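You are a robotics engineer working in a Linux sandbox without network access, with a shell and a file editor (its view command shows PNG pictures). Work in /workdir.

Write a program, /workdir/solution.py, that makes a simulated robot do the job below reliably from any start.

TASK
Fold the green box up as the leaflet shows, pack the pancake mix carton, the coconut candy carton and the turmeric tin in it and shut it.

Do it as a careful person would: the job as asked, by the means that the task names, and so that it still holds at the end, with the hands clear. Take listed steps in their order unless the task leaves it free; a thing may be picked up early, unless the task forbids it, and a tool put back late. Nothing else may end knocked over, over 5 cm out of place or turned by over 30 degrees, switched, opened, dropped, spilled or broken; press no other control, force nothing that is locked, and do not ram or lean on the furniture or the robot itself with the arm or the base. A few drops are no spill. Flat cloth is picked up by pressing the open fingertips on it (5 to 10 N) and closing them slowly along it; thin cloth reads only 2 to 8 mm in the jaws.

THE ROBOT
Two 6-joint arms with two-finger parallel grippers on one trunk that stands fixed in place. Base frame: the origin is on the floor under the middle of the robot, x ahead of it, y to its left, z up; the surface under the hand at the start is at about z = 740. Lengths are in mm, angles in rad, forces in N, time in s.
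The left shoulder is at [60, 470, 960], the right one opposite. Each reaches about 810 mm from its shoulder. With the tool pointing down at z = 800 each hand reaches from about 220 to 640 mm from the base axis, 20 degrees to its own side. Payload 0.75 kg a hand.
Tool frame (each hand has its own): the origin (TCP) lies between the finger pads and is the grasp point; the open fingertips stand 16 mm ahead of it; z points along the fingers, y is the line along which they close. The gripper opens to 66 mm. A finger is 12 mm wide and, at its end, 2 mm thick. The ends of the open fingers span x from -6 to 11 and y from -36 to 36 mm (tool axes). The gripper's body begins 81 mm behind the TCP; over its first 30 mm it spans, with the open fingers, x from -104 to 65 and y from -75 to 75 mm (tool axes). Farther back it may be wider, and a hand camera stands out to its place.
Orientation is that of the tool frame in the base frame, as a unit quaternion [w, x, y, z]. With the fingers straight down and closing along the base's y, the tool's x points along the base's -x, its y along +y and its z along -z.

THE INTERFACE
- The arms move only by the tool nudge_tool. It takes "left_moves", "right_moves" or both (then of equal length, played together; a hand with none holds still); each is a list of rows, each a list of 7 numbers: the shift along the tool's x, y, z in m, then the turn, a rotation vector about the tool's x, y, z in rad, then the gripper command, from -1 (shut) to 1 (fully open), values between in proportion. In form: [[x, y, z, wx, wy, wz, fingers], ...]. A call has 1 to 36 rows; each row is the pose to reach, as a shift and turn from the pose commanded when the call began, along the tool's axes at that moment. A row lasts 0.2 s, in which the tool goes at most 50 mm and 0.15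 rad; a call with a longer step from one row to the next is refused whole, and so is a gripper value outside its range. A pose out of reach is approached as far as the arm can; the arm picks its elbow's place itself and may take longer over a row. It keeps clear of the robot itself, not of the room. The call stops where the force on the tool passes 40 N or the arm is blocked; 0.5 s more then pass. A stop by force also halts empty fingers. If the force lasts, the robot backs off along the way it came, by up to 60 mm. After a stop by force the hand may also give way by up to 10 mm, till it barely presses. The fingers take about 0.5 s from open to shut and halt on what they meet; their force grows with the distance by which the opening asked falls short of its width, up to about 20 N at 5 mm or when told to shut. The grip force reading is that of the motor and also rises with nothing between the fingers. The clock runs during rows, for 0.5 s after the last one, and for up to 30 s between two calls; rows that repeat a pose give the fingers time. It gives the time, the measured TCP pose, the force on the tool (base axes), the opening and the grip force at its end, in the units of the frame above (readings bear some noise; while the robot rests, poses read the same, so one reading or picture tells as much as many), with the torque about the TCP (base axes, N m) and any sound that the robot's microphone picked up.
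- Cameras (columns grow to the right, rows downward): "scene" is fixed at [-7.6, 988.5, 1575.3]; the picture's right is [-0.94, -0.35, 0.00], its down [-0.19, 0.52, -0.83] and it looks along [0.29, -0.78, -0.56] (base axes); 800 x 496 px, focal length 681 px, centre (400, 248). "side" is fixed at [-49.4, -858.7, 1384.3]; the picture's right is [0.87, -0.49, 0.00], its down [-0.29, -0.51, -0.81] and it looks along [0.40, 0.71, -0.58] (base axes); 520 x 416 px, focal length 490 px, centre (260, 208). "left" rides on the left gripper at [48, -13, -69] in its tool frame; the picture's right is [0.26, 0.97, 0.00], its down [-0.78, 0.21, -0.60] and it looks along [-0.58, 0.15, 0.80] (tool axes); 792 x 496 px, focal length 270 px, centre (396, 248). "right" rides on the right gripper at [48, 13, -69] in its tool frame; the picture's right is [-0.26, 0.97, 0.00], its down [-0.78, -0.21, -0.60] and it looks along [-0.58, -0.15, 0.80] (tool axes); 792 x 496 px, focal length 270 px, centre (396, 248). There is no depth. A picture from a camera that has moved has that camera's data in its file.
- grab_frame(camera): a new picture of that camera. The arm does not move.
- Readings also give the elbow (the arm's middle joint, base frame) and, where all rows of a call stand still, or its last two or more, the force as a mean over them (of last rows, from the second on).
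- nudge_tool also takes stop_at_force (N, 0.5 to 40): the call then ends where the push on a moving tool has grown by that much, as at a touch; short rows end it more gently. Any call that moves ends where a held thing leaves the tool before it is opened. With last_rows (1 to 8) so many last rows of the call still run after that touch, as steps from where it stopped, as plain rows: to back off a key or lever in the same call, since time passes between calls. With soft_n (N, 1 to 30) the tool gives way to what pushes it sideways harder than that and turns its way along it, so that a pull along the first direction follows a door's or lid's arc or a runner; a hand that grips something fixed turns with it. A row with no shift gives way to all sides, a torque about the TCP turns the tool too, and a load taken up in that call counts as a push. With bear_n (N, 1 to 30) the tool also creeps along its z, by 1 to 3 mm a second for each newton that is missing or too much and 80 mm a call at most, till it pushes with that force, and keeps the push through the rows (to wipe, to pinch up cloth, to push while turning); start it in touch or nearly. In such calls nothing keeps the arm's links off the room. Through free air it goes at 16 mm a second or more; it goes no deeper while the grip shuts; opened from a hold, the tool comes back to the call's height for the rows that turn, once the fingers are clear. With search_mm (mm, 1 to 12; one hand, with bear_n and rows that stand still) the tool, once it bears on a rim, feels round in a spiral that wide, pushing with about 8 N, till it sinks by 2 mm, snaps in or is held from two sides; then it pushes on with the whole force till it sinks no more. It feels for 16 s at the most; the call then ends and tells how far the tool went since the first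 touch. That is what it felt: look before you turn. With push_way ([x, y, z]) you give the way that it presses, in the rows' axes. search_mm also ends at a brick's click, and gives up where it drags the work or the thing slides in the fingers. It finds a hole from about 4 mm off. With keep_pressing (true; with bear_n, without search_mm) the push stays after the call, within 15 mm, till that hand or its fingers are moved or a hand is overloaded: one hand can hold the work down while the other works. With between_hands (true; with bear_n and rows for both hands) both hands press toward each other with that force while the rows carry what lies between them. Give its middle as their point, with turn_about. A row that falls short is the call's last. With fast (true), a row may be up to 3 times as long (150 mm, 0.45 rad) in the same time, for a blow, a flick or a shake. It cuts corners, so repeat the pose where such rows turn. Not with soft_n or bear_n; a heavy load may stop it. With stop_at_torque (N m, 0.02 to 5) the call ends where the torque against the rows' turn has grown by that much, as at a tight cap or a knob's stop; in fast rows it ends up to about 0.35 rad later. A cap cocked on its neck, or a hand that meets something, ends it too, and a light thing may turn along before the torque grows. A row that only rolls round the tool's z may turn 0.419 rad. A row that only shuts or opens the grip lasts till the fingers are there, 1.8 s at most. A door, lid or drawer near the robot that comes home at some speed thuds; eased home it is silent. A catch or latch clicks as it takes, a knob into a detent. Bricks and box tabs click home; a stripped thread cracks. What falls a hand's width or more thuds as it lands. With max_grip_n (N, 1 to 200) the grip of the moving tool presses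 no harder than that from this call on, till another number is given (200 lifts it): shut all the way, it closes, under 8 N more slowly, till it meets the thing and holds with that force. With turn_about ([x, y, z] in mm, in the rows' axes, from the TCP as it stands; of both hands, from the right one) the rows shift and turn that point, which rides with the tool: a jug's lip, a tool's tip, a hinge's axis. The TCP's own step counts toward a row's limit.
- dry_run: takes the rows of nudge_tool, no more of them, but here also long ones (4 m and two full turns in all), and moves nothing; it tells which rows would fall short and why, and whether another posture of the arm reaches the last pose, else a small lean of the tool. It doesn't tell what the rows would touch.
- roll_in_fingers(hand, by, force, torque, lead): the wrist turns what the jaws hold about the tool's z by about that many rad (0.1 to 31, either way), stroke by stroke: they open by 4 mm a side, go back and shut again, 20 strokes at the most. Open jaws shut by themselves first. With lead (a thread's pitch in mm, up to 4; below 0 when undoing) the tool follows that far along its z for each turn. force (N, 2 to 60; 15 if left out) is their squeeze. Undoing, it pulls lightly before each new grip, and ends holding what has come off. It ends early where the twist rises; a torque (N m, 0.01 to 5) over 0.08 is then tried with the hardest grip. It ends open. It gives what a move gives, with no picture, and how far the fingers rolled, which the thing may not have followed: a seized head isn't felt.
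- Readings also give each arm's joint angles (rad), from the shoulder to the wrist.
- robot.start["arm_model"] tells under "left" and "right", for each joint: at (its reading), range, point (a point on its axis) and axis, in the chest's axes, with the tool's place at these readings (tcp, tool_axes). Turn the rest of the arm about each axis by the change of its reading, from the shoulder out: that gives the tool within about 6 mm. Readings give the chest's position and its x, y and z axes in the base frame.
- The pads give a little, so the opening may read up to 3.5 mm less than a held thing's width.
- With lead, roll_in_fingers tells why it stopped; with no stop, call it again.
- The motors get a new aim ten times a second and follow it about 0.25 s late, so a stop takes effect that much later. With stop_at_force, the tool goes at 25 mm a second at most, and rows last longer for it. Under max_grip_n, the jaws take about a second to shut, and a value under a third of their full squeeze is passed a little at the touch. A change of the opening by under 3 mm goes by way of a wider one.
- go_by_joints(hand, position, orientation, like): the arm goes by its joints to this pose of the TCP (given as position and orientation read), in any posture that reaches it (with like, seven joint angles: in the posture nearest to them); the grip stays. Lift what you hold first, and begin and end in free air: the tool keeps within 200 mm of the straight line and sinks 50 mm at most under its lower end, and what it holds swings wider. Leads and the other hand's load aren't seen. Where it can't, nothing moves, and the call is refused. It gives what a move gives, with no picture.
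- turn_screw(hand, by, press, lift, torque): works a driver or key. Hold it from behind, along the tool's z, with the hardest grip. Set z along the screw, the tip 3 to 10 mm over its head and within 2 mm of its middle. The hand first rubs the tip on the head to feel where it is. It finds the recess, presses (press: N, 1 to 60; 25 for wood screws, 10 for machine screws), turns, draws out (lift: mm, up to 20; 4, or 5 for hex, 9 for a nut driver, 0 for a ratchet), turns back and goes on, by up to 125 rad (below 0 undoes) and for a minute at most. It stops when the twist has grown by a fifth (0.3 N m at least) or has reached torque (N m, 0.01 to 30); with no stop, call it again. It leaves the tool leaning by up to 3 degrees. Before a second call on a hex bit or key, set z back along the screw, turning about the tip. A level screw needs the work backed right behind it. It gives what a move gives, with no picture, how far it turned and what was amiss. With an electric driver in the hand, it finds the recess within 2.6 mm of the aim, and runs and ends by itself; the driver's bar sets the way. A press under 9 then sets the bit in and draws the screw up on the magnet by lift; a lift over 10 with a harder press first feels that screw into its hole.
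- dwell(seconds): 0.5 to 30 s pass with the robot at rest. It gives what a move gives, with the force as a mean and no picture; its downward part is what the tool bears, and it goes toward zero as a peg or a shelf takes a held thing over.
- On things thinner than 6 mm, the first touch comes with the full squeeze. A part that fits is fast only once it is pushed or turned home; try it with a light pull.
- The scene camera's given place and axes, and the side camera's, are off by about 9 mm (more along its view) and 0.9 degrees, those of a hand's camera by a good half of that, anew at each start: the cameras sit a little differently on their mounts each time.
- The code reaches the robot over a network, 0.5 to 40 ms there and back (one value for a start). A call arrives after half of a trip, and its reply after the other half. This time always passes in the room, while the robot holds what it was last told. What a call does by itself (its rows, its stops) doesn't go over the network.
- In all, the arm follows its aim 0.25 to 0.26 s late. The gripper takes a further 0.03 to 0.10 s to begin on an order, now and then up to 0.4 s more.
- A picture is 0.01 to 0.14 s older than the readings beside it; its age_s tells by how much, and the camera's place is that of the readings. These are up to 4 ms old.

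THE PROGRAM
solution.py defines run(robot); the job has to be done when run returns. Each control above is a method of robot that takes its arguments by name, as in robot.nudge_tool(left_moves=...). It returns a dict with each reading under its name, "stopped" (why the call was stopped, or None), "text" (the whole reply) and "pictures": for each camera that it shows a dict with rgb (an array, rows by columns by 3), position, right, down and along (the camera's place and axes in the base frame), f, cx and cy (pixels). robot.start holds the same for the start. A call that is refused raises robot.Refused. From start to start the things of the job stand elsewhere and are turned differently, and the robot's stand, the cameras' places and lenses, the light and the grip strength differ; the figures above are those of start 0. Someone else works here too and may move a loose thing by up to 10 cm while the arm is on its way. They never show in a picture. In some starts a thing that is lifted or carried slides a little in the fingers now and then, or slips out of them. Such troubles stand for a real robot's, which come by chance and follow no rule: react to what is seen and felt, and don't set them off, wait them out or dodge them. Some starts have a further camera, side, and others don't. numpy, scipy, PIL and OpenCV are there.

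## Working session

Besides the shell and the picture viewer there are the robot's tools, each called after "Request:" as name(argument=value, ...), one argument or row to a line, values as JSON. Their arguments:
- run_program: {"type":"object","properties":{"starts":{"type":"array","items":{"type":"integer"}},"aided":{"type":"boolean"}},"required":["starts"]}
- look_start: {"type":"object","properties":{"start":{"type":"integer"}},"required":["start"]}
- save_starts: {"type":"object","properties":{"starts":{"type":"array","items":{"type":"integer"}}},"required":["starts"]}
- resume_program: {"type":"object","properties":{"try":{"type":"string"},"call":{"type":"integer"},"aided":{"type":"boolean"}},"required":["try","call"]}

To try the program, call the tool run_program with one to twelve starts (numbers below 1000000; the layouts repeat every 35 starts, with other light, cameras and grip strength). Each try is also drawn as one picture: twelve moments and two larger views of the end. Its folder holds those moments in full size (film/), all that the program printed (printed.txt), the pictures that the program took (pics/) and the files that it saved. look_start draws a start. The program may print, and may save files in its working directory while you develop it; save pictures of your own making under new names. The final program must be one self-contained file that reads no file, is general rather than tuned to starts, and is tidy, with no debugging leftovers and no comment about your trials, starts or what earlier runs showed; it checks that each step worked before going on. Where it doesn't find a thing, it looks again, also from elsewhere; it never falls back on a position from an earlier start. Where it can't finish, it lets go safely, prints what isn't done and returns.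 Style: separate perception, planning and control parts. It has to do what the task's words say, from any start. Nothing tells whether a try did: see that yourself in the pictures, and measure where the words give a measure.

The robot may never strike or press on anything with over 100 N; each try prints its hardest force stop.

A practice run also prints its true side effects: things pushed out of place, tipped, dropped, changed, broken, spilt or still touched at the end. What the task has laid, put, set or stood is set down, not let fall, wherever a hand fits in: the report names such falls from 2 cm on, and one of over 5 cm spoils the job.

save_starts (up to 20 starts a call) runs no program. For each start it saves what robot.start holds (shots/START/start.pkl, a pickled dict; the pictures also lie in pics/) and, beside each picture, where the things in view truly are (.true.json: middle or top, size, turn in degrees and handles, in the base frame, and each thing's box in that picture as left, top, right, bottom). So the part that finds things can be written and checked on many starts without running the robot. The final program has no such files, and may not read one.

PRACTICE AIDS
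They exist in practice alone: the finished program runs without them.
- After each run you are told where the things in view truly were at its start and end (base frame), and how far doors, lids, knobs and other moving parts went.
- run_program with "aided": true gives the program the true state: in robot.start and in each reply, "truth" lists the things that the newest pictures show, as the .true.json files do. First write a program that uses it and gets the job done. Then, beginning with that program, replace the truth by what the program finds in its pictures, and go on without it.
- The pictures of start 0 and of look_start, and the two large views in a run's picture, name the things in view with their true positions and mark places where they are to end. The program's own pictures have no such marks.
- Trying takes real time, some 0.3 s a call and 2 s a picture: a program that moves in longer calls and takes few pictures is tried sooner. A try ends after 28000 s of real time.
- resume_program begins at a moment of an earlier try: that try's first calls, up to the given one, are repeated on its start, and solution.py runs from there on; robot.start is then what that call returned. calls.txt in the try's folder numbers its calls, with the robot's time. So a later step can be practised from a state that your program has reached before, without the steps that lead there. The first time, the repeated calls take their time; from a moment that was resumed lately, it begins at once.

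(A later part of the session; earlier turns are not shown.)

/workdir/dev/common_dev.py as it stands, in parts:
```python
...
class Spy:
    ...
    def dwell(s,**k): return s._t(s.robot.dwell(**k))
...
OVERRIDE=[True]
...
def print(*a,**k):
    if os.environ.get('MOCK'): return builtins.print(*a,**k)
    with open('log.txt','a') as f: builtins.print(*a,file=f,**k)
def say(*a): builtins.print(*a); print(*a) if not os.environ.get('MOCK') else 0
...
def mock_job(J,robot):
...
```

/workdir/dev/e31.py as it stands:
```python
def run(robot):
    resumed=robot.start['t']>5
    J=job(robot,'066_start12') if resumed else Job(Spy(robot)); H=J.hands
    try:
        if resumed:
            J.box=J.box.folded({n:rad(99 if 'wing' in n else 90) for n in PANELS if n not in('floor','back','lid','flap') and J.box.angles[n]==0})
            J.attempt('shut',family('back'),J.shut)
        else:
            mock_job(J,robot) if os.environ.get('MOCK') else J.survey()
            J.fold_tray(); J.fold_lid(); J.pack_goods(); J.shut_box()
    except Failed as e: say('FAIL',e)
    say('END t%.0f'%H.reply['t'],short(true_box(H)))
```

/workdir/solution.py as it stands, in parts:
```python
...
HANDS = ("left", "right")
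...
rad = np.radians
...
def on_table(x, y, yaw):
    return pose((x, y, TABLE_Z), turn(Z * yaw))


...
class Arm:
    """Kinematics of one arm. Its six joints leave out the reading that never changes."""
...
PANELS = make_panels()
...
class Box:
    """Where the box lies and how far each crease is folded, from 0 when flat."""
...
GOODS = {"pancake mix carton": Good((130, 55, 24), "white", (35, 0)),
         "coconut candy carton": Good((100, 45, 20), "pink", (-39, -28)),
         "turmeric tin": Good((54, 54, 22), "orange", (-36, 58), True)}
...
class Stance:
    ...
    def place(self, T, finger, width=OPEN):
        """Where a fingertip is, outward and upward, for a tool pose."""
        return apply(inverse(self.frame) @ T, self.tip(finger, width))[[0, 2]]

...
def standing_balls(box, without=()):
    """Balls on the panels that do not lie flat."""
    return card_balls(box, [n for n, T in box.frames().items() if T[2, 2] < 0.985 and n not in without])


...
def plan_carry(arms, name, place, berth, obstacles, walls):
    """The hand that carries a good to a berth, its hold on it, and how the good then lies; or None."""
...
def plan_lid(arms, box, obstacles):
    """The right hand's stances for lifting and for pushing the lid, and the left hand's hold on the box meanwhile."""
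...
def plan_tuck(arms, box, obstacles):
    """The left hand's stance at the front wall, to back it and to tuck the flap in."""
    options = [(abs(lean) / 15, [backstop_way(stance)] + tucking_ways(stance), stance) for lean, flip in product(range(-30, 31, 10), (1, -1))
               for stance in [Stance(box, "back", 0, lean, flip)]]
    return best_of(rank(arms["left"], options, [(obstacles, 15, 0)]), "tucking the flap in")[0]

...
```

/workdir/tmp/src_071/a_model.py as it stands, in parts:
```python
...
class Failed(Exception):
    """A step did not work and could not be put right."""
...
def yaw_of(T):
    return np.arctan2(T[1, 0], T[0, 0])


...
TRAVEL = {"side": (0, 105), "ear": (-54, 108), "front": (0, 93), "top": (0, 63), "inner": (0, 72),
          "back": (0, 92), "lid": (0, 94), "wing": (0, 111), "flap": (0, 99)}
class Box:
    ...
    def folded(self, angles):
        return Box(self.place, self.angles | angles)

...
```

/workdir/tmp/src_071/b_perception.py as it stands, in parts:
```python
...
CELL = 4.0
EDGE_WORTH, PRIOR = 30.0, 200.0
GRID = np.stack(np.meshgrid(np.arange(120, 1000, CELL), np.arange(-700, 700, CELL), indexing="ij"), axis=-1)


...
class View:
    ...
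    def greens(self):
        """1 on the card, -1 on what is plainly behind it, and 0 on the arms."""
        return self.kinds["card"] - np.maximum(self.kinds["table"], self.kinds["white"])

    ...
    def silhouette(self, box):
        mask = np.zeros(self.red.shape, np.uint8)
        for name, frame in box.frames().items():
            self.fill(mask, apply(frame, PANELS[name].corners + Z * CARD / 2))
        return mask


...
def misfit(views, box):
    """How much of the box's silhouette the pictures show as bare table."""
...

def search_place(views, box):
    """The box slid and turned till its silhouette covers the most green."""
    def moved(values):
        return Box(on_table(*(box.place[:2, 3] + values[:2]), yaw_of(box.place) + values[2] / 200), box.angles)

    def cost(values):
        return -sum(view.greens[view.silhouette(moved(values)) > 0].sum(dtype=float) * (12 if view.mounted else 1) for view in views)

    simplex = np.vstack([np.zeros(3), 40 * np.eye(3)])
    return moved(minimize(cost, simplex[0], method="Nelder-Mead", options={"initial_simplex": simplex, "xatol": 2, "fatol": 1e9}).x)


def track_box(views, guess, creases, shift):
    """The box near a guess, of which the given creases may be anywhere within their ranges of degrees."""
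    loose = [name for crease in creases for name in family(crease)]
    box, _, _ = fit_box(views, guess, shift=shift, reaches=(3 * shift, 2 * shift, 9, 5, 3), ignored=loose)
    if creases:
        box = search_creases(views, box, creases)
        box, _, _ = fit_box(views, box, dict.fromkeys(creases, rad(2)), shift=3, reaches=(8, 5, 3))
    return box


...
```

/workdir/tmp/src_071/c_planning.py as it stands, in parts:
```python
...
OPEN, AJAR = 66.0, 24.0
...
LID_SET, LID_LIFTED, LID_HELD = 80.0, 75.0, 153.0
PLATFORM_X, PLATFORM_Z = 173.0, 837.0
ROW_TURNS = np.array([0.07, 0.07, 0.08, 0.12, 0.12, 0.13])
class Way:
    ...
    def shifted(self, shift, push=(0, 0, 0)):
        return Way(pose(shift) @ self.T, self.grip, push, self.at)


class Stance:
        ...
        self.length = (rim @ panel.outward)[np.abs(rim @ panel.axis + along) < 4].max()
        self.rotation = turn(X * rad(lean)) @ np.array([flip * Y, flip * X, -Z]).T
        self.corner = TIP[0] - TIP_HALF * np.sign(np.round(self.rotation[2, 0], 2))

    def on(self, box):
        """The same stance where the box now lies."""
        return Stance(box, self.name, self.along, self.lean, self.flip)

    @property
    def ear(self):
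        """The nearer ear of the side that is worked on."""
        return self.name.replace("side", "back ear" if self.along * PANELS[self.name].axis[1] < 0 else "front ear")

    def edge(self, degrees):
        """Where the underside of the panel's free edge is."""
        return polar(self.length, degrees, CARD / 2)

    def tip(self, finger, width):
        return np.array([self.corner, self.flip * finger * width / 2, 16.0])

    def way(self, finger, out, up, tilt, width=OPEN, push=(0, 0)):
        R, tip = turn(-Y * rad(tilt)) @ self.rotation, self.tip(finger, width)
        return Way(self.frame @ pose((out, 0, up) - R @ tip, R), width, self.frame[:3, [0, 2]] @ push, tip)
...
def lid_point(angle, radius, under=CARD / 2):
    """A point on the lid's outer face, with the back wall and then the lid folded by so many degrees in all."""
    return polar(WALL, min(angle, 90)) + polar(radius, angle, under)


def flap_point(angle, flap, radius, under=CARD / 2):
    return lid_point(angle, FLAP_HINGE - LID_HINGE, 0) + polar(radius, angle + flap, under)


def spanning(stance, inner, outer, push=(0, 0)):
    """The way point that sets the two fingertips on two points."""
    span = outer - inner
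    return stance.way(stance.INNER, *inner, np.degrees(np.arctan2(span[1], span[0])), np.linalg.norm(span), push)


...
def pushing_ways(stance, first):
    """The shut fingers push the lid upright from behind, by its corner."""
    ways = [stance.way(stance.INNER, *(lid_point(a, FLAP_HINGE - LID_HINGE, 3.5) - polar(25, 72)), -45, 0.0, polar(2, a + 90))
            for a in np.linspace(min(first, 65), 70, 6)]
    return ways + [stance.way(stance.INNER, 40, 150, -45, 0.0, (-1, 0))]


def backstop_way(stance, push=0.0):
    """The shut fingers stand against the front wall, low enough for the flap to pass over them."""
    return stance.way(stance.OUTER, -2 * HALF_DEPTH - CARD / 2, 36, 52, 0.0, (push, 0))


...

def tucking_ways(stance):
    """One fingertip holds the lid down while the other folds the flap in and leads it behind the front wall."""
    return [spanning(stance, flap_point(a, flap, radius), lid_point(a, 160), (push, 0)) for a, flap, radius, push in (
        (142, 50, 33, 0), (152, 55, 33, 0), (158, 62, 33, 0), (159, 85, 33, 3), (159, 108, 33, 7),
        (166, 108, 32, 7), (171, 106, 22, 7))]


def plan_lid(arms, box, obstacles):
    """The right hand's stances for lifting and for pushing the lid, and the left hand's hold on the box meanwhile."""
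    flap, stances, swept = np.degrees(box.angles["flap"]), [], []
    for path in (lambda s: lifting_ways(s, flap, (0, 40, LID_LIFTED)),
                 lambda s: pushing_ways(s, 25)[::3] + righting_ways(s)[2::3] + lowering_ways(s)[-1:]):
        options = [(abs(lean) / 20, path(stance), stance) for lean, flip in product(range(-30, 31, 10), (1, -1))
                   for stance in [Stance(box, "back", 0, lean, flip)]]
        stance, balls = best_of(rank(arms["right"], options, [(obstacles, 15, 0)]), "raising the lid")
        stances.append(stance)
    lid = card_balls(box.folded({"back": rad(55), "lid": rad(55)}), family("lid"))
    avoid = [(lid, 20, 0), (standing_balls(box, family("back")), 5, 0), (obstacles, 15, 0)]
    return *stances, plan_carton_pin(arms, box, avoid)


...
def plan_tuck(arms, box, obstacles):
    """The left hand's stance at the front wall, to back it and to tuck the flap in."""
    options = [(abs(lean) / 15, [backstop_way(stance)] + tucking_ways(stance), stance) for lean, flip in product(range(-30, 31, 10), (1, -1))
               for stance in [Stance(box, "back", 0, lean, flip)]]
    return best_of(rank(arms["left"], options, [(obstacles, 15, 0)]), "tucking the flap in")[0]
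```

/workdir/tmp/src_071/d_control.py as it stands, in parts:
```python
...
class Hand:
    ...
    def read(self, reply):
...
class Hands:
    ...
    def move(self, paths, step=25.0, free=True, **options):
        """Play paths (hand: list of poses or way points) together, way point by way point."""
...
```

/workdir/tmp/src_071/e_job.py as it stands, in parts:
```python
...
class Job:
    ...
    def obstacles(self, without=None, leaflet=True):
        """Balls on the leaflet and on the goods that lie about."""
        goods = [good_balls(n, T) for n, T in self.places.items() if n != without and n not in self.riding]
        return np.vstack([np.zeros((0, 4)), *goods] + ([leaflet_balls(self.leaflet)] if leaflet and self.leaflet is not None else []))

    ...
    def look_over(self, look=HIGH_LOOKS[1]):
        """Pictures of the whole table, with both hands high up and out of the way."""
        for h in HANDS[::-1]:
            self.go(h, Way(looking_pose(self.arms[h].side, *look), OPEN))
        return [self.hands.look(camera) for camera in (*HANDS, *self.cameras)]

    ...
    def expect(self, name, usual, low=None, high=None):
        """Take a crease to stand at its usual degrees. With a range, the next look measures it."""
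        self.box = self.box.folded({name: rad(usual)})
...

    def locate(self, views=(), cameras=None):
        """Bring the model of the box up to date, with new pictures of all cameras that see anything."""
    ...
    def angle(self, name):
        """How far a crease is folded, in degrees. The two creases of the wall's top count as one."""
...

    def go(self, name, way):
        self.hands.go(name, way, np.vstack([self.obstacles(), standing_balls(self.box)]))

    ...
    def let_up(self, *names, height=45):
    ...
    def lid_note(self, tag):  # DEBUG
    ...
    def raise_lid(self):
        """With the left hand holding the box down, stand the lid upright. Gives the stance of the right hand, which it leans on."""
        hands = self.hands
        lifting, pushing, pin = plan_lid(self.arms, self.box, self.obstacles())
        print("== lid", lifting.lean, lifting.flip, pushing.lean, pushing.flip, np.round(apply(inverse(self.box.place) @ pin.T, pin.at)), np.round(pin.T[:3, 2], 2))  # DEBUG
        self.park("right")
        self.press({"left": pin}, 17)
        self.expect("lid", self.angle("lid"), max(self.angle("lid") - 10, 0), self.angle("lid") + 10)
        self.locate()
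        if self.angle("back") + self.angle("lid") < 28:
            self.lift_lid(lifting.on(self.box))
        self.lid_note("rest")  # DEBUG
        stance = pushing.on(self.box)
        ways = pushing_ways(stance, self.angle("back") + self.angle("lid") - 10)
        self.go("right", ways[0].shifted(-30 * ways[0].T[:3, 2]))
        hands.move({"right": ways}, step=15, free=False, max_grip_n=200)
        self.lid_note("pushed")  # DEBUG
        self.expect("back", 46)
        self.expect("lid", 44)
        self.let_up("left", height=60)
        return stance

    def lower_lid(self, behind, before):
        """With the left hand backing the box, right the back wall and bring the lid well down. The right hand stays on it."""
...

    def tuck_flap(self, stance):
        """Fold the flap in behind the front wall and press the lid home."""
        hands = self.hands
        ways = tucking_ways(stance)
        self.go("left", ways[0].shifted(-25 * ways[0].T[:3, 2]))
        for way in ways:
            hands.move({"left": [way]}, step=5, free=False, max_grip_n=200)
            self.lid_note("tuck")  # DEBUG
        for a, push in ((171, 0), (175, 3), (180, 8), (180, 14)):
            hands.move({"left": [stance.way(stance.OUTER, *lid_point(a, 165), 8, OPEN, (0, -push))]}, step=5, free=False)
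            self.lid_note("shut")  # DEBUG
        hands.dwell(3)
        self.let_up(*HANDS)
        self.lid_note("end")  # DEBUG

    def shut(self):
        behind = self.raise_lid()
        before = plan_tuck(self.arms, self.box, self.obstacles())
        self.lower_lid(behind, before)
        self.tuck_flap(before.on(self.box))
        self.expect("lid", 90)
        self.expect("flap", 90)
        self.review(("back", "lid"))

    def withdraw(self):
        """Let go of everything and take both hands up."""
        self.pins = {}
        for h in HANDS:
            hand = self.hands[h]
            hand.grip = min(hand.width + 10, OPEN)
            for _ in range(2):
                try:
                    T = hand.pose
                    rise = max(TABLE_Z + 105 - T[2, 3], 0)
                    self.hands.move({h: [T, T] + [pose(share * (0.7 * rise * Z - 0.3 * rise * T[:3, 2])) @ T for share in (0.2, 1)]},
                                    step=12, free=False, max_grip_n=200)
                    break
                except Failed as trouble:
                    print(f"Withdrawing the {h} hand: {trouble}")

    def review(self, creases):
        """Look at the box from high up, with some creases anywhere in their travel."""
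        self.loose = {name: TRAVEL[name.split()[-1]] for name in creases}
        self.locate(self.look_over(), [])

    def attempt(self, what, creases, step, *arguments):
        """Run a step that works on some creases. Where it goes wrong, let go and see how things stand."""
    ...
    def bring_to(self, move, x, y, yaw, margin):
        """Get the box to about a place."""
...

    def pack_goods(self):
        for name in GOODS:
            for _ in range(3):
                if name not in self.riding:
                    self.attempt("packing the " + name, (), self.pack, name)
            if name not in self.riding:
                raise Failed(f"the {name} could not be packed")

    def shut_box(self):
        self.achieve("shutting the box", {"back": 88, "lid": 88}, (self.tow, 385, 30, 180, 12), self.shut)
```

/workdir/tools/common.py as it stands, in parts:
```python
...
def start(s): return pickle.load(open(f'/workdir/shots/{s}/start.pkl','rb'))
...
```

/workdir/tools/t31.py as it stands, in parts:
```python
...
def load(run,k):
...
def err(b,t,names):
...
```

```bash
cd /workdir; cat tools/t31.py | head -40; cat tools/mock.py | head -60; ls runs/067_start*/ -d; for d in runs/067_start*; do echo $d $(grep -c . $d/log.txt) $(grep -E "SEE.*back" $d/log.txt | awk '{print $2}' | tr '\n' ' '); done
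```

```text
"see-pickles offline: t31.py run:k ... draws all views with truth (blue) and estimate (red)"
import sys,os,pickle,time; sys.path[:0]=['/workdir','/workdir/tools']; os.environ['MOCK']='1'
import numpy as np, cv2, solution as S, common
def load(run,k):
    run=run if '_' in run else '067_start'+run
    views,cal,e=common.load_views('/workdir/runs/%s/k%03d_see.pkl'%(run,int(k)),vars(S))
    for v in views:
        if v.calibration is None: v.mounted=True
    t=S.Box(*pickle.load(open('/workdir/runs/%s/k%03d_true.pkl'%(run,int(k)),'rb')))
    return views,e,t
def err(b,t,names):
    return '%s %.1f '%(np.round(S.apply(S.inverse(t.place),b.place[:3,3])[:2],1),np.degrees(S.wrap(S.yaw_of(b.place)-S.yaw_of(t.place))))+' '.join('%s %.0f:%+.0f'%(n,np.degrees(t.angles[n]),np.degrees(b.angles[n]-t.angles[n])) for n in names)
def draw(views,boxes,name='/workdir/tmp/v.png',cols=2,scale=.8):
    ims=[]
    for v in views:
        im=v.rgb.copy()
        for b,c in zip(boxes,((0,80,255),(255,0,0))):
            for n,T in b.frames().items():
                P=S.apply(T,S.CUT_EDGES[n][0]+S.Z*S.CARD/2)
                for u,w in v.project(P[v.local(P)[:,2]>20]):
                    if abs(u)<2000 and abs(w)<2000: cv2.circle(im,(int(round(u*8)),int(round(w*8))),9,c,-1,shift=3)
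        ims.append(im)
    cv2.imwrite(name,common.sheet(ims,cols,scale))
if __name__=='__main__':
    views,e,t=load(*sys.argv[1].split(':'))
    g=S.Box(*e['guess']); b=S.track_box(views,g,e['loose'],4 if e['pins'] else 9)
    print(e['loose'],e['pins'],'guess',err(g,t,('back','lid','flap')),'est',err(b,t,e['loose']))
    draw(views,(t,b))
"""mock.py [run_dir call]: runs solution.py on an ideal robot to catch errors"""
import sys,os,pickle,glob,json,io,contextlib; os.environ['MOCK']='1'
sys.path.insert(0,'/workdir'); sys.path.insert(0,'/workdir/tools')
import numpy as np, solution as S, common
K=int(os.environ.get('LAYOUT',0)); s0=common.start(K)
class Robot:
    class Refused(Exception): pass
    def __init__(s,start):
        s.start=start; s.arm={h:S.Arm(h,s0) for h in S.HANDS}; s.r=dict(start); s.t=0; s.calls=0
        s.q={h:np.array(start[h+'_joint angles'])[S.Arm.JOINTS] for h in S.HANDS}
    def nudge_tool(s,**k):
        s.calls+=1
        for h in S.HANDS:
            rows=k.get(h+'_moves')
            if not rows: continue
            T0=s.arm[h].tool(s.q[h]); n=len(rows)
            for r in rows:
                q=s.arm[h].joints(T0@S.pose(np.array(r[:3])*1000,S.turn(r[3:6])),s.q[h])
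                if q is None:
                    T=T0@S.pose(np.array(r[:3])*1000,S.turn(r[3:6])); lim=s.arm[h].limits; s.arm[h].limits=lim*3+[-1,1]; q=s.arm[h].joints(T,s.q[h]); s.arm[h].limits=lim
                    import traceback; print('MOCK unreachable',h,None if q is None else np.round(q,2),[f.name for f in traceback.extract_stack()][-8:-4]); continue
                s.q[h]=q
            s.r[h+'_joint angles']=list(np.insert(s.q[h],2,0)); s.r[h+'_position']=list(s.arm[h].tool(s.q[h])[:3,3]); s.r[h+'_grip_width']=(rows[-1][6]+1)*33
        s.t+=n*.2+.5
        return dict(s.r,stopped=None,text='')
    def grab_frame(s,camera): s.calls+=1; return dict(pictures={camera:s0['pictures'][camera]},truth=s.r.get('truth',[]))
    def go_by_joints(s,**k): return dict(s.r,stopped=None,text='')
    def dwell(s,seconds): return dict(s.r,stopped=None,text='')
if len(sys.argv)>2:
    t=[l.split()[1] for l in open(sys.argv[1]+'/calls.txt') if l.split()[0]==sys.argv[2]][0]
    fs=[f for f in glob.glob('/workdir/tmp/st/*.pkl') if abs(float(os.path.basename(f).split('_')[0])-float(t))<.06]
    start=pickle.load(open(max(fs,key=os.path.getmtime),'rb'))['reply']
else:
    start=dict(s0,truth=list(common.truth(K).values()))
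R=Robot(start); out=io.StringIO()
try:
    with contextlib.redirect_stdout(out): S.run(R)
finally:
    L=out.getvalue().split('\n'); print('\n'.join([l for l in L[:-4] if 'MOCK' in l][:8]+L[-int(os.environ.get("N",4)):])); print('mock time',round(R.t),'calls',R.calls)
runs/067_start11/
runs/067_start13/
runs/067_start16/
runs/067_start20/
runs/067_start25/
runs/067_start3/
runs/067_start5/
runs/067_start7/
runs/067_start9/
runs/067_start11 236
runs/067_start13 209
runs/067_start16 393 k67 k68 k69 k70 k74 k75 k76 k80 k81 k82
runs/067_start20 376 k63 k64 k65 k66 k70 k71 k72 k76 k77 k78
runs/067_start25 381 k61 k62 k63 k64 k68 k69 k70 k74 k75 k76
runs/067_start3 442 k76 k77 k78 k79 k83 k84 k85 k89 k90 k91
runs/067_start5 357 k60 k61 k62 k63 k67 k68 k69 k73 k74 k75
runs/067_start7 201
runs/067_start9 389 k62 k63 k64 k65 k69 k70 k71 k75 k76 k77
```

```bash
cd /workdir; cat > tools/t40.py <<'E'
import sys,os,json,pickle; os.environ['MOCK']='1'
sys.path.insert(0,'/workdir')
from solution import *
import solution as S
s0=pickle.load(open('/workdir/shots/0/start.pkl','rb'))
arms={h:Arm(h,s0) for h in HANDS}
ang={n:rad(90) for n in PANELS if n not in('floor','back','lid','flap')}|{'flap':rad(52),'lid':rad(4),'near wing':rad(98),'far wing':rad(98)}
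out=[]
S.print=lambda *a,**k: out.append(str(a[-1]))
for x in (385,410):
  for y in (10,30,55,80):
    box=Box(on_table(x,y,np.pi),ang); out.clear()
    for n,p in (("pancake mix carton",(408,-440,10)),("coconut candy carton",(560,349,-27)),("turmeric tin",(300,374,0))):
        r=plan_carry(arms,n,on_table(p[0],p[1],rad(p[2])),box.place@GOODS[n].berth,np.zeros((0,4)),standing_balls(box))
        out.append(r[0][0] if r else 'NONE')
    out.append('|')
    try: plan_lid(arms,box,np.zeros((0,4))); plan_tuck(arms,box,np.zeros((0,4)))
    except Failed as e: out.append(str(e))
    sys.stdout.write('%d %d %s\n'%(x,y,' '.join(out)))
E
cd tmp; python3 ../tools/t40.py
```

```text
385 10 1.4 r 0.9 l 2.9 l | 0.5 0.0 0.5 3.6
385 30 1.4 r 0.9 l 2.2 l | 1.3 0.0 0.4 1.4
385 55 2.1 r 0.6 l 1.5 l | 4.9 0.0 0.4 0.7
385 80 2.7 r 0.6 l 0.9 l | 27.1 0.0 0.4 0.7
410 10 1.4 r 1.3 l 5.1 l | 1.2 0.0 0.4 8.3
410 30 1.7 r 0.9 l 3.1 l | 3.2 0.0 0.4 3.8
410 55 2.4 r 0.9 l 2.1 l | 9.6 0.0 0.4 1.3
410 80 3.4 r 0.6 l 1.4 l | 27.8 0.0 0.4 0.0
```

```bash
cd /workdir; python3 - <<'E'
p='src/b_perception.py'; s=open(p).read()
a=s.index("def search_place"); b=s.index("def track_box")
s=s[:a]+'''def green_cover(views, box):
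    """How much green, less bare table, the box's silhouette covers."""
    return sum(view.greens[view.silhouette(box) > 0].sum(dtype=float) * (12 if view.mounted else 1) for view in views)


def search_place(views, box):
    """The box slid and turned till its silhouette covers the most green."""
    def moved(values):
        return Box(on_table(*(box.place[:2, 3] + values[:2]), yaw_of(box.place) + values[2] / 200), box.angles)

    simplex = np.vstack([np.zeros(3), 40 * np.eye(3)])
    return moved(minimize(lambda values: -green_cover(views, moved(values)), simplex[0], method="Nelder-Mead",
                          options={"initial_simplex": simplex, "xatol": 2, "fatol": 1e9}).x)


def search_lid(views, box):
    """The box with its back wall, lid and flap in that one of their resting shapes which the pictures bear out best."""
    def best_shape(box):
        shapes = (box.folded(dict(zip(("back", "lid", "flap"), rad(shape)))) for shape in LID_SHAPES)
        return max(shapes, key=lambda shape: green_cover(views, shape))

    return best_shape(search_place(views, best_shape(box)))


'''+s[b:]
s=s.replace("EDGE_WORTH, PRIOR = 30.0, 200.0\n","EDGE_WORTH, PRIOR = 30.0, 200.0\nLID_SHAPES = ((0, 4, 52), (12, 10, 52), (23, 15, 52), (32, 20, 56), (42, 20, 62), (46, 32, 62), (52, 45, 62), (90, 80, 95), (90, 90, 90))\n")
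open(p,'w').write(s)
E
tools/build.sh dev/common_dev.py dev/e31.py
cat > tools/t41.py <<'E'
import sys; sys.path[:0]=['/workdir/tools']
from t31 import *
import glob,re
cases=[('069_start12',4),('070_start12',4),('071_start12',4)]
for f in sorted(glob.glob('/workdir/runs/067_start*/k*_see.pkl')):
    if int(f[-11:-8])<60: continue
    e=pickle.load(open(f,'rb')); e=e.get('extra',e)
    if isinstance(e,dict) and e.get('loose',{}).get('back')==(0,92): cases.append((f.split('/')[-2],int(f[-11:-8])))
for run,k in cases:
    views,e,t=load(run,k); t0=time.time()
    g=S.Box(*e['guess']).folded({'far wing':1.72,'near wing':1.72,'near front ear':1.57,'far front ear':1.57})
    b=S.search_lid(views,g)
    c=S.track_box(views,b,{'back':(0,92),'lid':(0,94)},9)
    print(run,k,len(views),'guess',err(g,t,()),'| shape',err(b,t,('back','lid')),'| est',err(c,t,('back','lid')),'%.1fs'%(time.time()-t0),'misfit %.3f'%S.misfit(views,c))
E
python3 tools/t41.py
```

```text
069_start12 4 4 guess [ 1.6 23. ] 1.0  | shape [3.6 2.2] 2.8 back 30:+2 lid 24:-4 | est [0.3 1.6] -0.6 back 30:-1 lid 24:+1 7.4s misfit 0.011
070_start12 4 4 guess [1. 5.] 0.0  | shape [0.3 3.4] -0.7 back 42:+0 lid 19:+1 | est [-2.1  3.6] -1.4 back 42:+1 lid 19:+4 8.2s misfit 0.035
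071_start12 4 4 guess [0.3 0.1] -0.4  | shape [ 0.2 -0.4] -2.1 back 90:+0 lid 92:-2 | est [-2.3  0.3] -0.9 back 90:+2 lid 92:-5 7.6s misfit 0.008
067_start16 70 4 guess [-0.8  3.1] 0.0  | shape [-0.3  1.7] -1.6 back 27:+5 lid 22:-2 | est [-1.3 -0.3] -0.7 back 27:-6 lid 22:+7 6.5s misfit 0.004
067_start16 76 4 guess [0.8 3.9] 1.0  | shape [ 0.7 -1.4] 0.4 back 28:+4 lid 28:-8 | est [ 0.1 -0.6] 0.2 back 28:-3 lid 28:+3 9.4s misfit 0.004
067_start16 82 4 guess [0.1 1. ] 0.0  | shape [ 0.2 -1. ] -1.1 back 30:+12 lid 37:-17 | est [ 0.2 -0.4] 0.1 back 30:-2 lid 37:+2 8.9s misfit 0.004
067_start20 66 4 guess [ 0. -0.] 0.0  | shape [-1.6 -7.1] -0.5 back 26:+6 lid 33:-13 | est [0.9 0.7] 0.0 back 26:-1 lid 33:+1 8.6s misfit 0.008
067_start20 72 4 guess [0. 0.] 0.0  | shape [ -1.2 -13.8] 0.5 back 28:+14 lid 44:-24 | est [1.3 0.6] 0.3 back 28:+2 lid 44:-3 12.3s misfit 0.006
067_start20 78 4 guess [0. 0.] 0.0  | shape [-2.3 -3.3] 2.2 back 18:+24 lid 48:-28 | est [ 1.8 -0.2] 0.0 back 18:+5 lid 48:-6 9.7s misfit 0.006
067_start25 64 4 guess [0. 1.] 0.0  | shape [0.8 1.4] -0.2 back 27:+5 lid 21:-1 | est [0.2 0.4] 0.2 back 27:-3 lid 21:+3 10.9s misfit 0.006
067_start25 70 4 guess [0.6 2.9] 1.0  | shape [0.9 0. ] 0.1 back 28:+4 lid 22:-2 | est [ 1.  -0.4] 0.5 back 28:-4 lid 22:+5 8.5s misfit 0.007
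067_start25 76 4 guess [-3.8  2. ] 0.6  | shape [ 1.5 -0.1] 0.1 back 28:+4 lid 22:-2 | est [ 1.1 -0.4] 0.3 back 28:-4 lid 22:+4 7.3s misfit 0.007
067_start3 79 4 guess [-1.  0.] 1.0  | shape [-2.7 -4.3] 0.7 back 25:+7 lid 26:-6 | est [-0.2  1.6] -0.1 back 25:-0 lid 26:+1 9.6s misfit 0.005
067_start3 85 4 guess [0. 0.] 0.0  | shape [-1.5 -5.4] -0.6 back 26:+6 lid 29:-9 | est [0.8 0.7] -0.7 back 26:-1 lid 29:+2 11.2s misfit 0.007
067_start3 91 4 guess [0.2 1. ] 0.0  | shape [-1.8 -6.8] 1.8 back 27:+15 lid 38:-18 | est [3.9 2.3] -0.4 back 27:+0 lid 38:-1 8.4s misfit 0.007
067_start5 63 4 guess [1. 1.] 0.0  | shape [-0.4  6.4] -1.0 back 26:+6 lid 22:-2 | est [0.4 0.2] -0.3 back 26:-15 lid 22:+19 8.2s misfit 0.005
067_start5 69 4 guess [-0.8  1.1] 1.0  | shape [-2.1  9.1] -0.4 back 26:+6 lid 23:-3 | est [-0.9  1.1] -0.2 back 26:-12 lid 23:+14 9.7s misfit 0.004
067_start5 75 4 guess [0. 0.] 0.0  | shape [-1.   7.7] -0.7 back 26:+6 lid 24:-4 | est [ 0.1 -2.2] -0.6 back 26:-8 lid 24:+9 7.7s misfit 0.003
067_start9 65 4 guess [-1.   0.2] 0.0  | shape [ 1.7 -0.1] 0.6 back 23:+9 lid 37:-17 | est [-1.2  0.2] -0.7 back 23:-4 lid 37:+5 7.7s misfit 0.007
067_start9 71 4 guess [0. 0.] 0.0  | shape [-1.8  6.1] -1.5 back 23:+19 lid 42:-22 | est [-0.3  1.4] -0.2 back 23:-2 lid 42:+2 9.3s misfit 0.006
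067_start9 77 4 guess [-1.4 10.3] -2.0  | shape [-3.4  2.4] -2.6 back 26:+20 lid 63:-31 | est [-1.8  1.6] -1.3 back 26:-1 lid 63:+1 7.9s misfit 0.002
```

```bash
cd /workdir; python3 - <<'E'
p='src/e_job.py'; s=open(p).read()
a=s.index("    def tuck_flap(self"); b=s.index("    def withdraw(self):")
s=s[:a]+'''    def tuck_flap(self, stance):
        """Fold the flap in and lead it behind the front wall."""
        ways = tucking_ways(stance, self.lid_angle)
        self.go("left", ways[0].shifted(-25 * ways[0].T[:3, 2]))
        for way in ways:
            self.hands.move({"left": [way]}, step=5, free=False, max_grip_n=200)
            self.lid_note("tuck")  # DEBUG

    def press_lid(self, stance):
        """Press the lid home, let go, and see whether it stays."""
        for way in pressing_ways(stance):
            self.hands.move({"left": [way]}, step=5, free=False)
            self.lid_note("shut")  # DEBUG
        self.hands.dwell(3)
        self.let_up(*HANDS)
        self.lid_note("end")  # DEBUG
        self.expect("lid", 90)
        self.review(LID_CREASES)

    def shut(self):
        behind = self.raise_lid()
        before = plan_tuck(self.arms, self.box, self.obstacles())
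        self.lower_lid(behind, before)
        if self.lid_angle < 132:
            raise Failed("the lid did not come down")
        self.tuck_flap(before.on(self.box))
        self.press_lid(before.on(self.box))

    def press_again(self):
        stance = plan_tuck(self.arms, self.box, self.obstacles())
        self.go("left", pressing_ways(stance)[0].shifted(40 * Z))
        self.press_lid(stance)

'''+s[b:]
s=s.replace('''        self.loose = {name: TRAVEL[name.split()[-1]] for name in creases}
        self.locate(self.look_over(), [])
''','''        views = self.look_over()
        if "back" in creases:
            self.box = search_lid(views, self.box)
        self.loose = {name: TRAVEL[name.split()[-1]] for name in creases}
        self.locate(views, [])
''')
s=s.replace('''    def go(self, name, way):
''','''    @property
    def lid_angle(self):
        """How far the lid has come from lying open, in degrees: 180 when shut."""
        return self.angle("back") + self.angle("lid")

    def go(self, name, way):
''')
s=s.replace('if self.angle("back") + self.angle("lid") < 28:','if self.lid_angle < 28:').replace('pushing_ways(stance, self.angle("back") + self.angle("lid") - 10)','pushing_ways(stance, self.lid_angle - 10)')
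a=s.index("    def pack_goods(self):")
s=s[:a]+'''    def pack_goods(self):
        self.bring_to(self.tow, *PACKING_PLACE)
        for name in GOODS:
            for _ in range(3):
                if name not in self.riding:
                    self.attempt("packing the " + name, (), self.pack, name)
            if name not in self.riding:
                raise Failed(f"the {name} could not be packed")

    def shut_box(self):
        for least in (174, 174, 172, 170, 168):
            if self.lid_angle > least:
                return
            if self.lid_angle > 160:
                self.attempt("pressing the lid home", LID_CREASES, self.press_again)
            else:
                self.bring_to(self.tow, *PACKING_PLACE)
                self.attempt("shutting the box", LID_CREASES, self.shut)
        if self.lid_angle < 168:
            raise Failed("the lid does not stay shut")


def run(robot):
    job = Job(robot)
    stages = {"finding the things": job.survey, "folding the tray": job.fold_tray, "creasing the lid": job.fold_lid,
              "packing the goods": job.pack_goods, "shutting the box": job.shut_box}
    try:
        for name in list(stages):
            stages[name]()
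            del stages[name]
        print("The box is folded, packed and shut.")
    except Exception as trouble:
        import traceback; print(traceback.format_exc())  # DEBUG
        print(f"Stopped, since {trouble}. Not done: {', '.join(stages)}.")
        job.withdraw()
'''
open(p,'w').write(s)
p='src/c_planning.py'; s=open(p).read()
a=s.index("def tucking_ways"); b=s.index("def plan_lid")
s=s[:a]+'''def tucking_ways(stance, first):
    """One fingertip holds the lid down while the other folds the flap in and leads it behind the front wall."""
    return [spanning(stance, flap_point(a, flap, radius), lid_point(a, 160), (push, 0)) for a, flap, radius, push in (
        (min(first - 2, 148), 50, 31, 0), (152, 55, 33, 0), (158, 62, 33, 0), (159, 85, 33, 3), (159, 107, 33, 7),
        (166, 107, 32, 7), (171, 105, 22, 7))]


def pressing_ways(stance):
    return [stance.way(stance.OUTER, *lid_point(a, 165), 8, OPEN, (0, -push)) for a, push in ((171, 0), (175, 3), (180, 8), (180, 12))]


'''+s[b:]
s=s.replace("[backstop_way(stance)] + tucking_ways(stance), stance)","[backstop_way(stance)] + tucking_ways(stance, 140), stance)")
s=s.replace("PLATFORM_X, PLATFORM_Z =",'LID_CREASES, PACKING_PLACE = ("back", "lid"), (385, 30, 180, 12)\nPLATFORM_X, PLATFORM_Z =')
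open(p,'w').write(s)
open('dev/e32.py','w').write('''_run=run
OVERRIDE[0]=False
def run(robot):
    J=[]; init=Job.__init__
    def keep(s,r): init(s,r); J.append(s)
    Job.__init__=keep
    if os.environ.get('MOCK'):
        Job.survey=lambda s:mock_job(s,robot); globals()['search_lid']=lambda v,b:b
    _run(Spy(robot)); H=J[0].hands
    say('END t%.0f'%H.reply['t'],round(J[0].lid_angle),list(J[0].riding))
''')
E
cat tools/build.sh; tools/build.sh dev/common_dev.py dev/e32.py; cd tmp; seq 0 34 | xargs -P2 -I{} sh -c 'LAYOUT={} START={} N=900 python3 ../tools/mock.py > mock{}.txt 2>&1'; for k in $(seq 0 34); do echo $k $(grep -E "^edge" mock$k.txt | cut -c1-30) $(grep -E "^  plan" mock$k.txt | awk '$NF>7{printf "%s_%s:%s ", $(NF-2),$(NF-1),$NF}') $(grep -E "Trouble|Stopped|Error|unreach" mock$k.txt | sort | uniq -c| cut -c1-140 | head -3) $(grep END mock$k.txt | cut -c1-12); done
```

```text
#!/bin/bash
# build.sh [extra files]: concatenates src into solution.py
cd /workdir; cat src/[a-z]_*.py "$@" > solution.py
0 edge 192.0 leaflet [580. 4.] edge w0 tip [ 56.7 -12.3] r,u far_side:9.8 near_side:14.2 far_wing:8.3 near_wing:7.5 2 MOCK unreachable left [ 1.16 1.22 1.65 -1.41 0.37 1.87] ['get_behind', 'keep_pressing', 'move', 'play'] 2 MOCK unreachable right [0.87 1.21 1.17 0.69 0.57 0.48] ['get_behind', 'keep_pressing', 'move', 'play'] END t0 178 [
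1 edge 280.0 leaflet [680. -56.] edge w0 tip [153.7 -12.3] r,u far_side:9.8 near_side:14.2 far_wing:8.3 near_wing:7.5 2 MOCK unreachable left [ 1.16 1.22 1.65 -1.41 0.37 1.87] ['get_behind', 'keep_pressing', 'move', 'play'] 2 MOCK unreachable right [0.87 1.21 1.17 0.69 0.57 0.48] ['get_behind', 'keep_pressing', 'move', 'play'] END t0 178 [
2 edge 292.0 leaflet [712. 172.] edge w0 tip [156.4 -12.3] r,u far_side:9.8 near_side:14.2 far_wing:8.3 near_wing:7.5 2 MOCK unreachable left [ 1.16 1.22 1.65 -1.41 0.36 1.87] ['get_behind', 'keep_pressing', 'move', 'play'] 2 MOCK unreachable right [0.87 1.21 1.17 0.69 0.57 0.48] ['get_behind', 'keep_pressing', 'move', 'play'] END t0 178 [
3 edge 244.0 leaflet [636. -76.] edge w0 tip [133.8 -12.5] r,u far_side:9.8 near_side:14.2 far_wing:8.3 near_wing:7.5 2 MOCK unreachable left [ 1.16 1.22 1.65 -1.41 0.37 1.87] ['get_behind', 'keep_pressing', 'move', 'play'] 2 MOCK unreachable right [0.87 1.21 1.17 0.69 0.56 0.48] ['get_behind', 'keep_pressing', 'move', 'play'] END t0 178 [
4 edge 288.0 leaflet [668. -88.] edge w0 tip [119.6 -12.5] r,u far_side:9.8 near_side:14.2 far_wing:8.3 near_wing:7.5 2 MOCK unreachable left [ 1.16 1.22 1.65 -1.41 0.37 1.87] ['get_behind', 'keep_pressing', 'move', 'play'] 2 MOCK unreachable right [0.87 1.21 1.17 0.69 0.56 0.48] ['get_behind', 'keep_pressing', 'move', 'play'] END t0 178 [
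5 edge 180.0 leaflet [564. -36.] edge w0 tip [ 95.2 -12.3] r,u far_side:9.8 near_side:14.2 far_wing:8.3 near_wing:7.5 2 MOCK unreachable left [ 1.16 1.22 1.65 -1.41 0.37 1.87] ['get_behind', 'keep_pressing', 'move', 'play'] 2 MOCK unreachable right [0.87 1.21 1.17 0.69 0.56 0.48] ['get_behind', 'keep_pressing', 'move', 'play'] END t0 178 [
6 edge 336.0 leaflet [752. -68.] edge w0 tip [ 36.1 -12.8] r,u far_side:10.3 near_side:14.4 far_wing:9.0 near_wing:7.2 the_lid:7.8 flap_in:10.4 2 MOCK unreachable left [ 1.14 1.22 1.59 -1.36 0.38 1.81] ['get_behind', 'keep_pressing', 'move', 'play'] 2 MOCK unreachable right [0.85 1.22 1.08 0.65 0.59 0.53] ['get_behind', 'keep_pressing', 'move', 'play'] END t0 178 [
7 edge 260.0 leaflet None edge w0 tip [138.7 -12.4] r,u far_side:9.8 near_side:14.2 far_wing:8.3 near_wing:7.5 2 MOCK unreachable left [ 1.16 1.22 1.65 -1.41 0.36 1.87] ['get_behind', 'keep_pressing', 'move', 'play'] 2 MOCK unreachable right [0.87 1.21 1.17 0.69 0.56 0.48] ['get_behind', 'keep_pressing', 'move', 'play'] END t0 178 [
8 edge 232.0 leaflet [ 604. -176 edge w0 tip [ 33.3 -12.2] r,u far_side:9.8 near_side:14.2 far_wing:8.3 near_wing:7.5 2 MOCK unreachable left [ 1.16 1.22 1.65 -1.41 0.37 1.87] ['get_behind', 'keep_pressing', 'move', 'play'] 2 MOCK unreachable right [0.87 1.21 1.17 0.69 0.57 0.48] ['get_behind', 'keep_pressing', 'move', 'play'] END t0 178 [
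9 edge 196.0 leaflet [544. 36.] edge w0 tip [ 25.9 -12.4] r,u far_side:11.0 near_side:14.2 far_wing:13.0 near_wing:7.5 2 MOCK unreachable left [ 1.18 1.22 1.7 -1.45 0.35 1.92] ['get_behind', 'keep_pressing', 'move', 'play'] 2 MOCK unreachable right [0.87 1.21 1.17 0.69 0.56 0.48] ['get_behind', 'keep_pressing', 'move', 'play'] END t0 178 [
10 edge 228.0 leaflet [612. 24.] edge w0 tip [ 56.6 -12.4] r,u far_side:9.8 near_side:14.2 far_wing:8.3 near_wing:7.5 2 MOCK unreachable left [ 1.16 1.22 1.65 -1.41 0.37 1.87] ['get_behind', 'keep_pressing', 'move', 'play'] 2 MOCK unreachable right [0.87 1.21 1.17 0.69 0.56 0.48] ['get_behind', 'keep_pressing', 'move', 'play'] END t0 178 [
11 edge 340.0 leaflet [760. 16.] edge w0 tip [ 89.1 -12.5] r,u far_side:10.5 near_side:14.6 far_wing:9.2 near_wing:7.3 the_lid:8.5 flap_in:21.8 flap_in:21.8 flap_in:21.8 flap_in:21.8 flap_in:21.8 2 MOCK unreachable left [ 1.13 1.22 1.58 -1.34 0.38 1.79] ['get_behind', 'keep_pressing', 'move', 'play'] 2 MOCK unreachable right [0.85 1.21 1.05 0.65 0.59 0.54] ['press', 'keep_pressing', 'move', 'play'] 1 Stopped, since the lid does not stay shut. Not done: shutting the box. END t0 153 [
12 edge 220.0 leaflet [664. 68.] edge w0 tip [111.1 -12.4] r,u far_side:9.8 near_side:14.2 far_wing:8.3 near_wing:7.5 2 MOCK unreachable left [ 1.16 1.22 1.65 -1.41 0.36 1.87] ['get_behind', 'keep_pressing', 'move', 'play'] 2 MOCK unreachable right [0.87 1.21 1.17 0.69 0.56 0.48] ['get_behind', 'keep_pressing', 'move', 'play'] END t0 178 [
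13 edge 272.0 leaflet [648. 64.] edge w0 tip [127.7 -12.5] r,u far_side:9.8 near_side:14.2 far_wing:8.3 near_wing:7.5 2 MOCK unreachable left [ 1.16 1.22 1.65 -1.41 0.36 1.87] ['get_behind', 'keep_pressing', 'move', 'play'] 2 MOCK unreachable right [0.87 1.21 1.17 0.69 0.56 0.48] ['get_behind', 'keep_pressing', 'move', 'play'] END t0 178 [
14 edge 232.0 leaflet [648. -16.] edge w0 tip [121. -12.4] r,u far_side:9.8 near_side:14.2 far_wing:8.3 near_wing:7.5 2 MOCK unreachable left [ 1.16 1.22 1.65 -1.41 0.36 1.88] ['get_behind', 'keep_pressing', 'move', 'play'] 2 MOCK unreachable right [0.87 1.21 1.17 0.69 0.56 0.48] ['get_behind', 'keep_pressing', 'move', 'play'] END t0 178 [
15 edge 232.0 leaflet [ 656. -128 edge w0 tip [ 25.6 -12.4] r,u far_side:9.8 near_side:14.2 far_wing:8.3 near_wing:7.5 2 MOCK unreachable left [ 1.16 1.22 1.65 -1.41 0.37 1.87] ['get_behind', 'keep_pressing', 'move', 'play'] 2 MOCK unreachable right [0.87 1.21 1.17 0.69 0.56 0.48] ['get_behind', 'keep_pressing', 'move', 'play'] END t0 178 [
16 edge 172.0 leaflet [568. -44.] edge w0 tip [ 57.7 -12.5] r,u far_side:9.8 near_side:14.2 far_wing:8.3 near_wing:7.5 2 MOCK unreachable left [ 1.16 1.22 1.65 -1.41 0.37 1.87] ['get_behind', 'keep_pressing', 'move', 'play'] 2 MOCK unreachable right [0.87 1.21 1.17 0.69 0.56 0.48] ['get_behind', 'keep_pressing', 'move', 'play'] END t0 178 [
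17 edge 224.0 leaflet [ 624. -116 edge w0 tip [ 84.5 -12.4] r,u far_side:9.8 near_side:14.2 far_wing:8.3 near_wing:7.5 2 MOCK unreachable left [ 1.16 1.22 1.65 -1.41 0.37 1.87] ['get_behind', 'keep_pressing', 'move', 'play'] 2 MOCK unreachable right [0.87 1.21 1.17 0.69 0.56 0.48] ['get_behind', 'keep_pressing', 'move', 'play'] END t0 178 [
18 edge 232.0 leaflet [668. -8.] edge w0 tip [ 40.5 -12.4] r,u far_side:9.8 near_side:14.2 far_wing:8.3 near_wing:7.5 2 MOCK unreachable left [ 1.16 1.22 1.65 -1.41 0.37 1.87] ['get_behind', 'keep_pressing', 'move', 'play'] 2 MOCK unreachable right [0.87 1.21 1.17 0.69 0.56 0.48] ['get_behind', 'keep_pressing', 'move', 'play'] END t0 178 [
19 edge 236.0 leaflet [652. 68.] edge w0 tip [121.6 -12.3] r,u far_side:9.8 near_side:14.2 far_wing:8.3 near_wing:7.5 2 MOCK unreachable left [ 1.16 1.22 1.65 -1.41 0.37 1.87] ['get_behind', 'keep_pressing', 'move', 'play'] 2 MOCK unreachable right [0.87 1.21 1.17 0.69 0.56 0.48] ['get_behind', 'keep_pressing', 'move', 'play'] END t0 178 [
20 edge 252.0 leaflet [676. 24.] edge w0 tip [ 61.7 -12.3] r,u far_side:9.8 near_side:14.2 far_wing:8.3 near_wing:7.5 2 MOCK unreachable left [ 1.16 1.22 1.65 -1.41 0.37 1.87] ['get_behind', 'keep_pressing', 'move', 'play'] 2 MOCK unreachable right [0.87 1.21 1.17 0.69 0.57 0.48] ['get_behind', 'keep_pressing', 'move', 'play'] END t0 178 [
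21 edge 216.0 leaflet [632. -20.] edge w0 tip [ 11.4 -12.3] r,u far_side:9.8 near_side:14.2 far_wing:8.3 near_wing:7.5 2 MOCK unreachable left [ 1.16 1.22 1.65 -1.41 0.37 1.87] ['get_behind', 'keep_pressing', 'move', 'play'] 2 MOCK unreachable right [0.87 1.21 1.17 0.69 0.57 0.48] ['get_behind', 'keep_pressing', 'move', 'play'] END t0 178 [
22 edge 232.0 leaflet [612. 68.] edge w0 tip [213.3 -12.4] r,u far_side:9.8 near_side:14.2 far_wing:8.3 near_wing:7.5 2 MOCK unreachable left [ 1.16 1.22 1.65 -1.41 0.36 1.88] ['get_behind', 'keep_pressing', 'move', 'play'] 2 MOCK unreachable right [0.87 1.21 1.17 0.69 0.56 0.48] ['get_behind', 'keep_pressing', 'move', 'play'] END t0 178 [
23 edge 220.0 leaflet [624. -16.] edge w0 tip [148.2 -12.3] r,u far_side:9.8 near_side:14.2 far_wing:8.3 near_wing:7.5 2 MOCK unreachable left [ 1.16 1.22 1.65 -1.41 0.36 1.87] ['get_behind', 'keep_pressing', 'move', 'play'] 2 MOCK unreachable right [0.87 1.21 1.17 0.69 0.57 0.48] ['get_behind', 'keep_pressing', 'move', 'play'] END t0 178 [
24 edge 224.0 leaflet [616. 68.] edge w0 tip [131.5 -12.4] r,u far_side:9.8 near_side:14.2 far_wing:8.3 near_wing:7.5 2 MOCK unreachable left [ 1.16 1.22 1.65 -1.41 0.36 1.87] ['get_behind', 'keep_pressing', 'move', 'play'] 2 MOCK unreachable right [0.87 1.21 1.17 0.69 0.56 0.48] ['get_behind', 'keep_pressing', 'move', 'play'] END t0 178 [
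25 edge 180.0 leaflet [592. -28.] edge w0 tip [-11.9 -12.4] r,u far_side:9.8 near_side:14.2 far_wing:8.3 near_wing:7.5 2 MOCK unreachable left [ 1.16 1.22 1.65 -1.41 0.37 1.87] ['get_behind', 'keep_pressing', 'move', 'play'] 2 MOCK unreachable right [0.87 1.21 1.17 0.69 0.56 0.48] ['get_behind', 'keep_pressing', 'move', 'play'] END t0 178 [
26 edge 236.0 leaflet [656. -20.] edge w0 tip [ 5.9 -12.3] r,u far_side:9.8 near_side:14.2 far_wing:8.3 near_wing:7.5 2 MOCK unreachable left [ 1.16 1.22 1.65 -1.41 0.37 1.87] ['get_behind', 'keep_pressing', 'move', 'play'] 2 MOCK unreachable right [0.87 1.21 1.17 0.69 0.57 0.48] ['get_behind', 'keep_pressing', 'move', 'play'] END t0 178 [
27 edge 228.0 leaflet [664. -4.] edge w0 tip [112.1 -12.4] r,u far_side:9.8 near_side:14.2 far_wing:8.3 near_wing:7.5 2 MOCK unreachable left [ 1.16 1.22 1.65 -1.41 0.37 1.87] ['get_behind', 'keep_pressing', 'move', 'play'] 2 MOCK unreachable right [0.87 1.21 1.17 0.69 0.56 0.48] ['get_behind', 'keep_pressing', 'move', 'play'] END t0 178 [
28 edge 208.0 leaflet [652. 80.] edge w0 tip [ 67.2 -12.4] r,u far_side:9.8 near_side:14.2 far_wing:8.3 near_wing:7.5 2 MOCK unreachable left [ 1.16 1.22 1.65 -1.41 0.37 1.87] ['get_behind', 'keep_pressing', 'move', 'play'] 2 MOCK unreachable right [0.87 1.21 1.17 0.69 0.56 0.48] ['get_behind', 'keep_pressing', 'move', 'play'] END t0 178 [
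29 edge 216.0 leaflet [604. -52.] edge w0 tip [ 74.3 -12.6] r,u far_side:9.8 near_side:14.2 far_wing:8.3 near_wing:7.5 2 MOCK unreachable left [ 1.16 1.22 1.65 -1.41 0.37 1.87] ['get_behind', 'keep_pressing', 'move', 'play'] 2 MOCK unreachable right [0.87 1.21 1.17 0.69 0.56 0.48] ['get_behind', 'keep_pressing', 'move', 'play'] END t0 178 [
30 edge 228.0 leaflet [652. 192.] edge w0 tip [287.8 -12.3] r,u far_side:9.8 near_side:14.2 far_wing:8.3 near_wing:7.5 2 MOCK unreachable left [ 1.16 1.22 1.65 -1.41 0.36 1.87] ['get_behind', 'keep_pressing', 'move', 'play'] 2 MOCK unreachable right [0.87 1.21 1.17 0.69 0.56 0.48] ['get_behind', 'keep_pressing', 'move', 'play'] END t0 178 [
31 edge 268.0 leaflet [676. 44.] edge w0 tip [106.8 -12.5] r,u far_side:9.8 near_side:14.2 far_wing:8.3 near_wing:7.5 2 MOCK unreachable left [ 1.16 1.22 1.65 -1.41 0.36 1.87] ['get_behind', 'keep_pressing', 'move', 'play'] 2 MOCK unreachable right [0.87 1.21 1.17 0.69 0.56 0.48] ['get_behind', 'keep_pressing', 'move', 'play'] END t0 178 [
32 edge 152.0 leaflet [568. -24.] edge w0 tip [ 81.5 -12.4] r,u far_side:9.3 near_side:14.2 far_wing:8.3 near_wing:7.5 2 MOCK unreachable left [ 1.2 1.22 1.74 -1.49 0.34 1.97] ['get_behind', 'keep_pressing', 'move', 'play'] 2 MOCK unreachable right [0.87 1.21 1.17 0.69 0.56 0.48] ['get_behind', 'keep_pressing', 'move', 'play'] END t0 178 [
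33 edge 232.0 leaflet [624. 36.] edge w0 tip [ 96.4 -12.3] r,u far_side:9.8 near_side:14.2 far_wing:8.3 near_wing:7.5 2 MOCK unreachable left [ 1.16 1.22 1.65 -1.41 0.37 1.87] ['get_behind', 'keep_pressing', 'move', 'play'] 2 MOCK unreachable right [0.87 1.21 1.17 0.69 0.57 0.48] ['get_behind', 'keep_pressing', 'move', 'play'] END t0 178 [
34 edge 264.0 leaflet [ 676. -156 edge w0 tip [151.5 -12.3] r,u far_side:9.8 near_side:14.2 far_wing:8.3 near_wing:7.5 candy_carton:10.0 2 MOCK unreachable left [ 1.16 1.22 1.65 -1.41 0.37 1.87] ['get_behind', 'keep_pressing', 'move', 'play'] 2 MOCK unreachable right [0.87 1.21 1.17 0.69 0.56 0.48] ['get_behind', 'keep_pressing', 'move', 'play'] END t0 178 [
```

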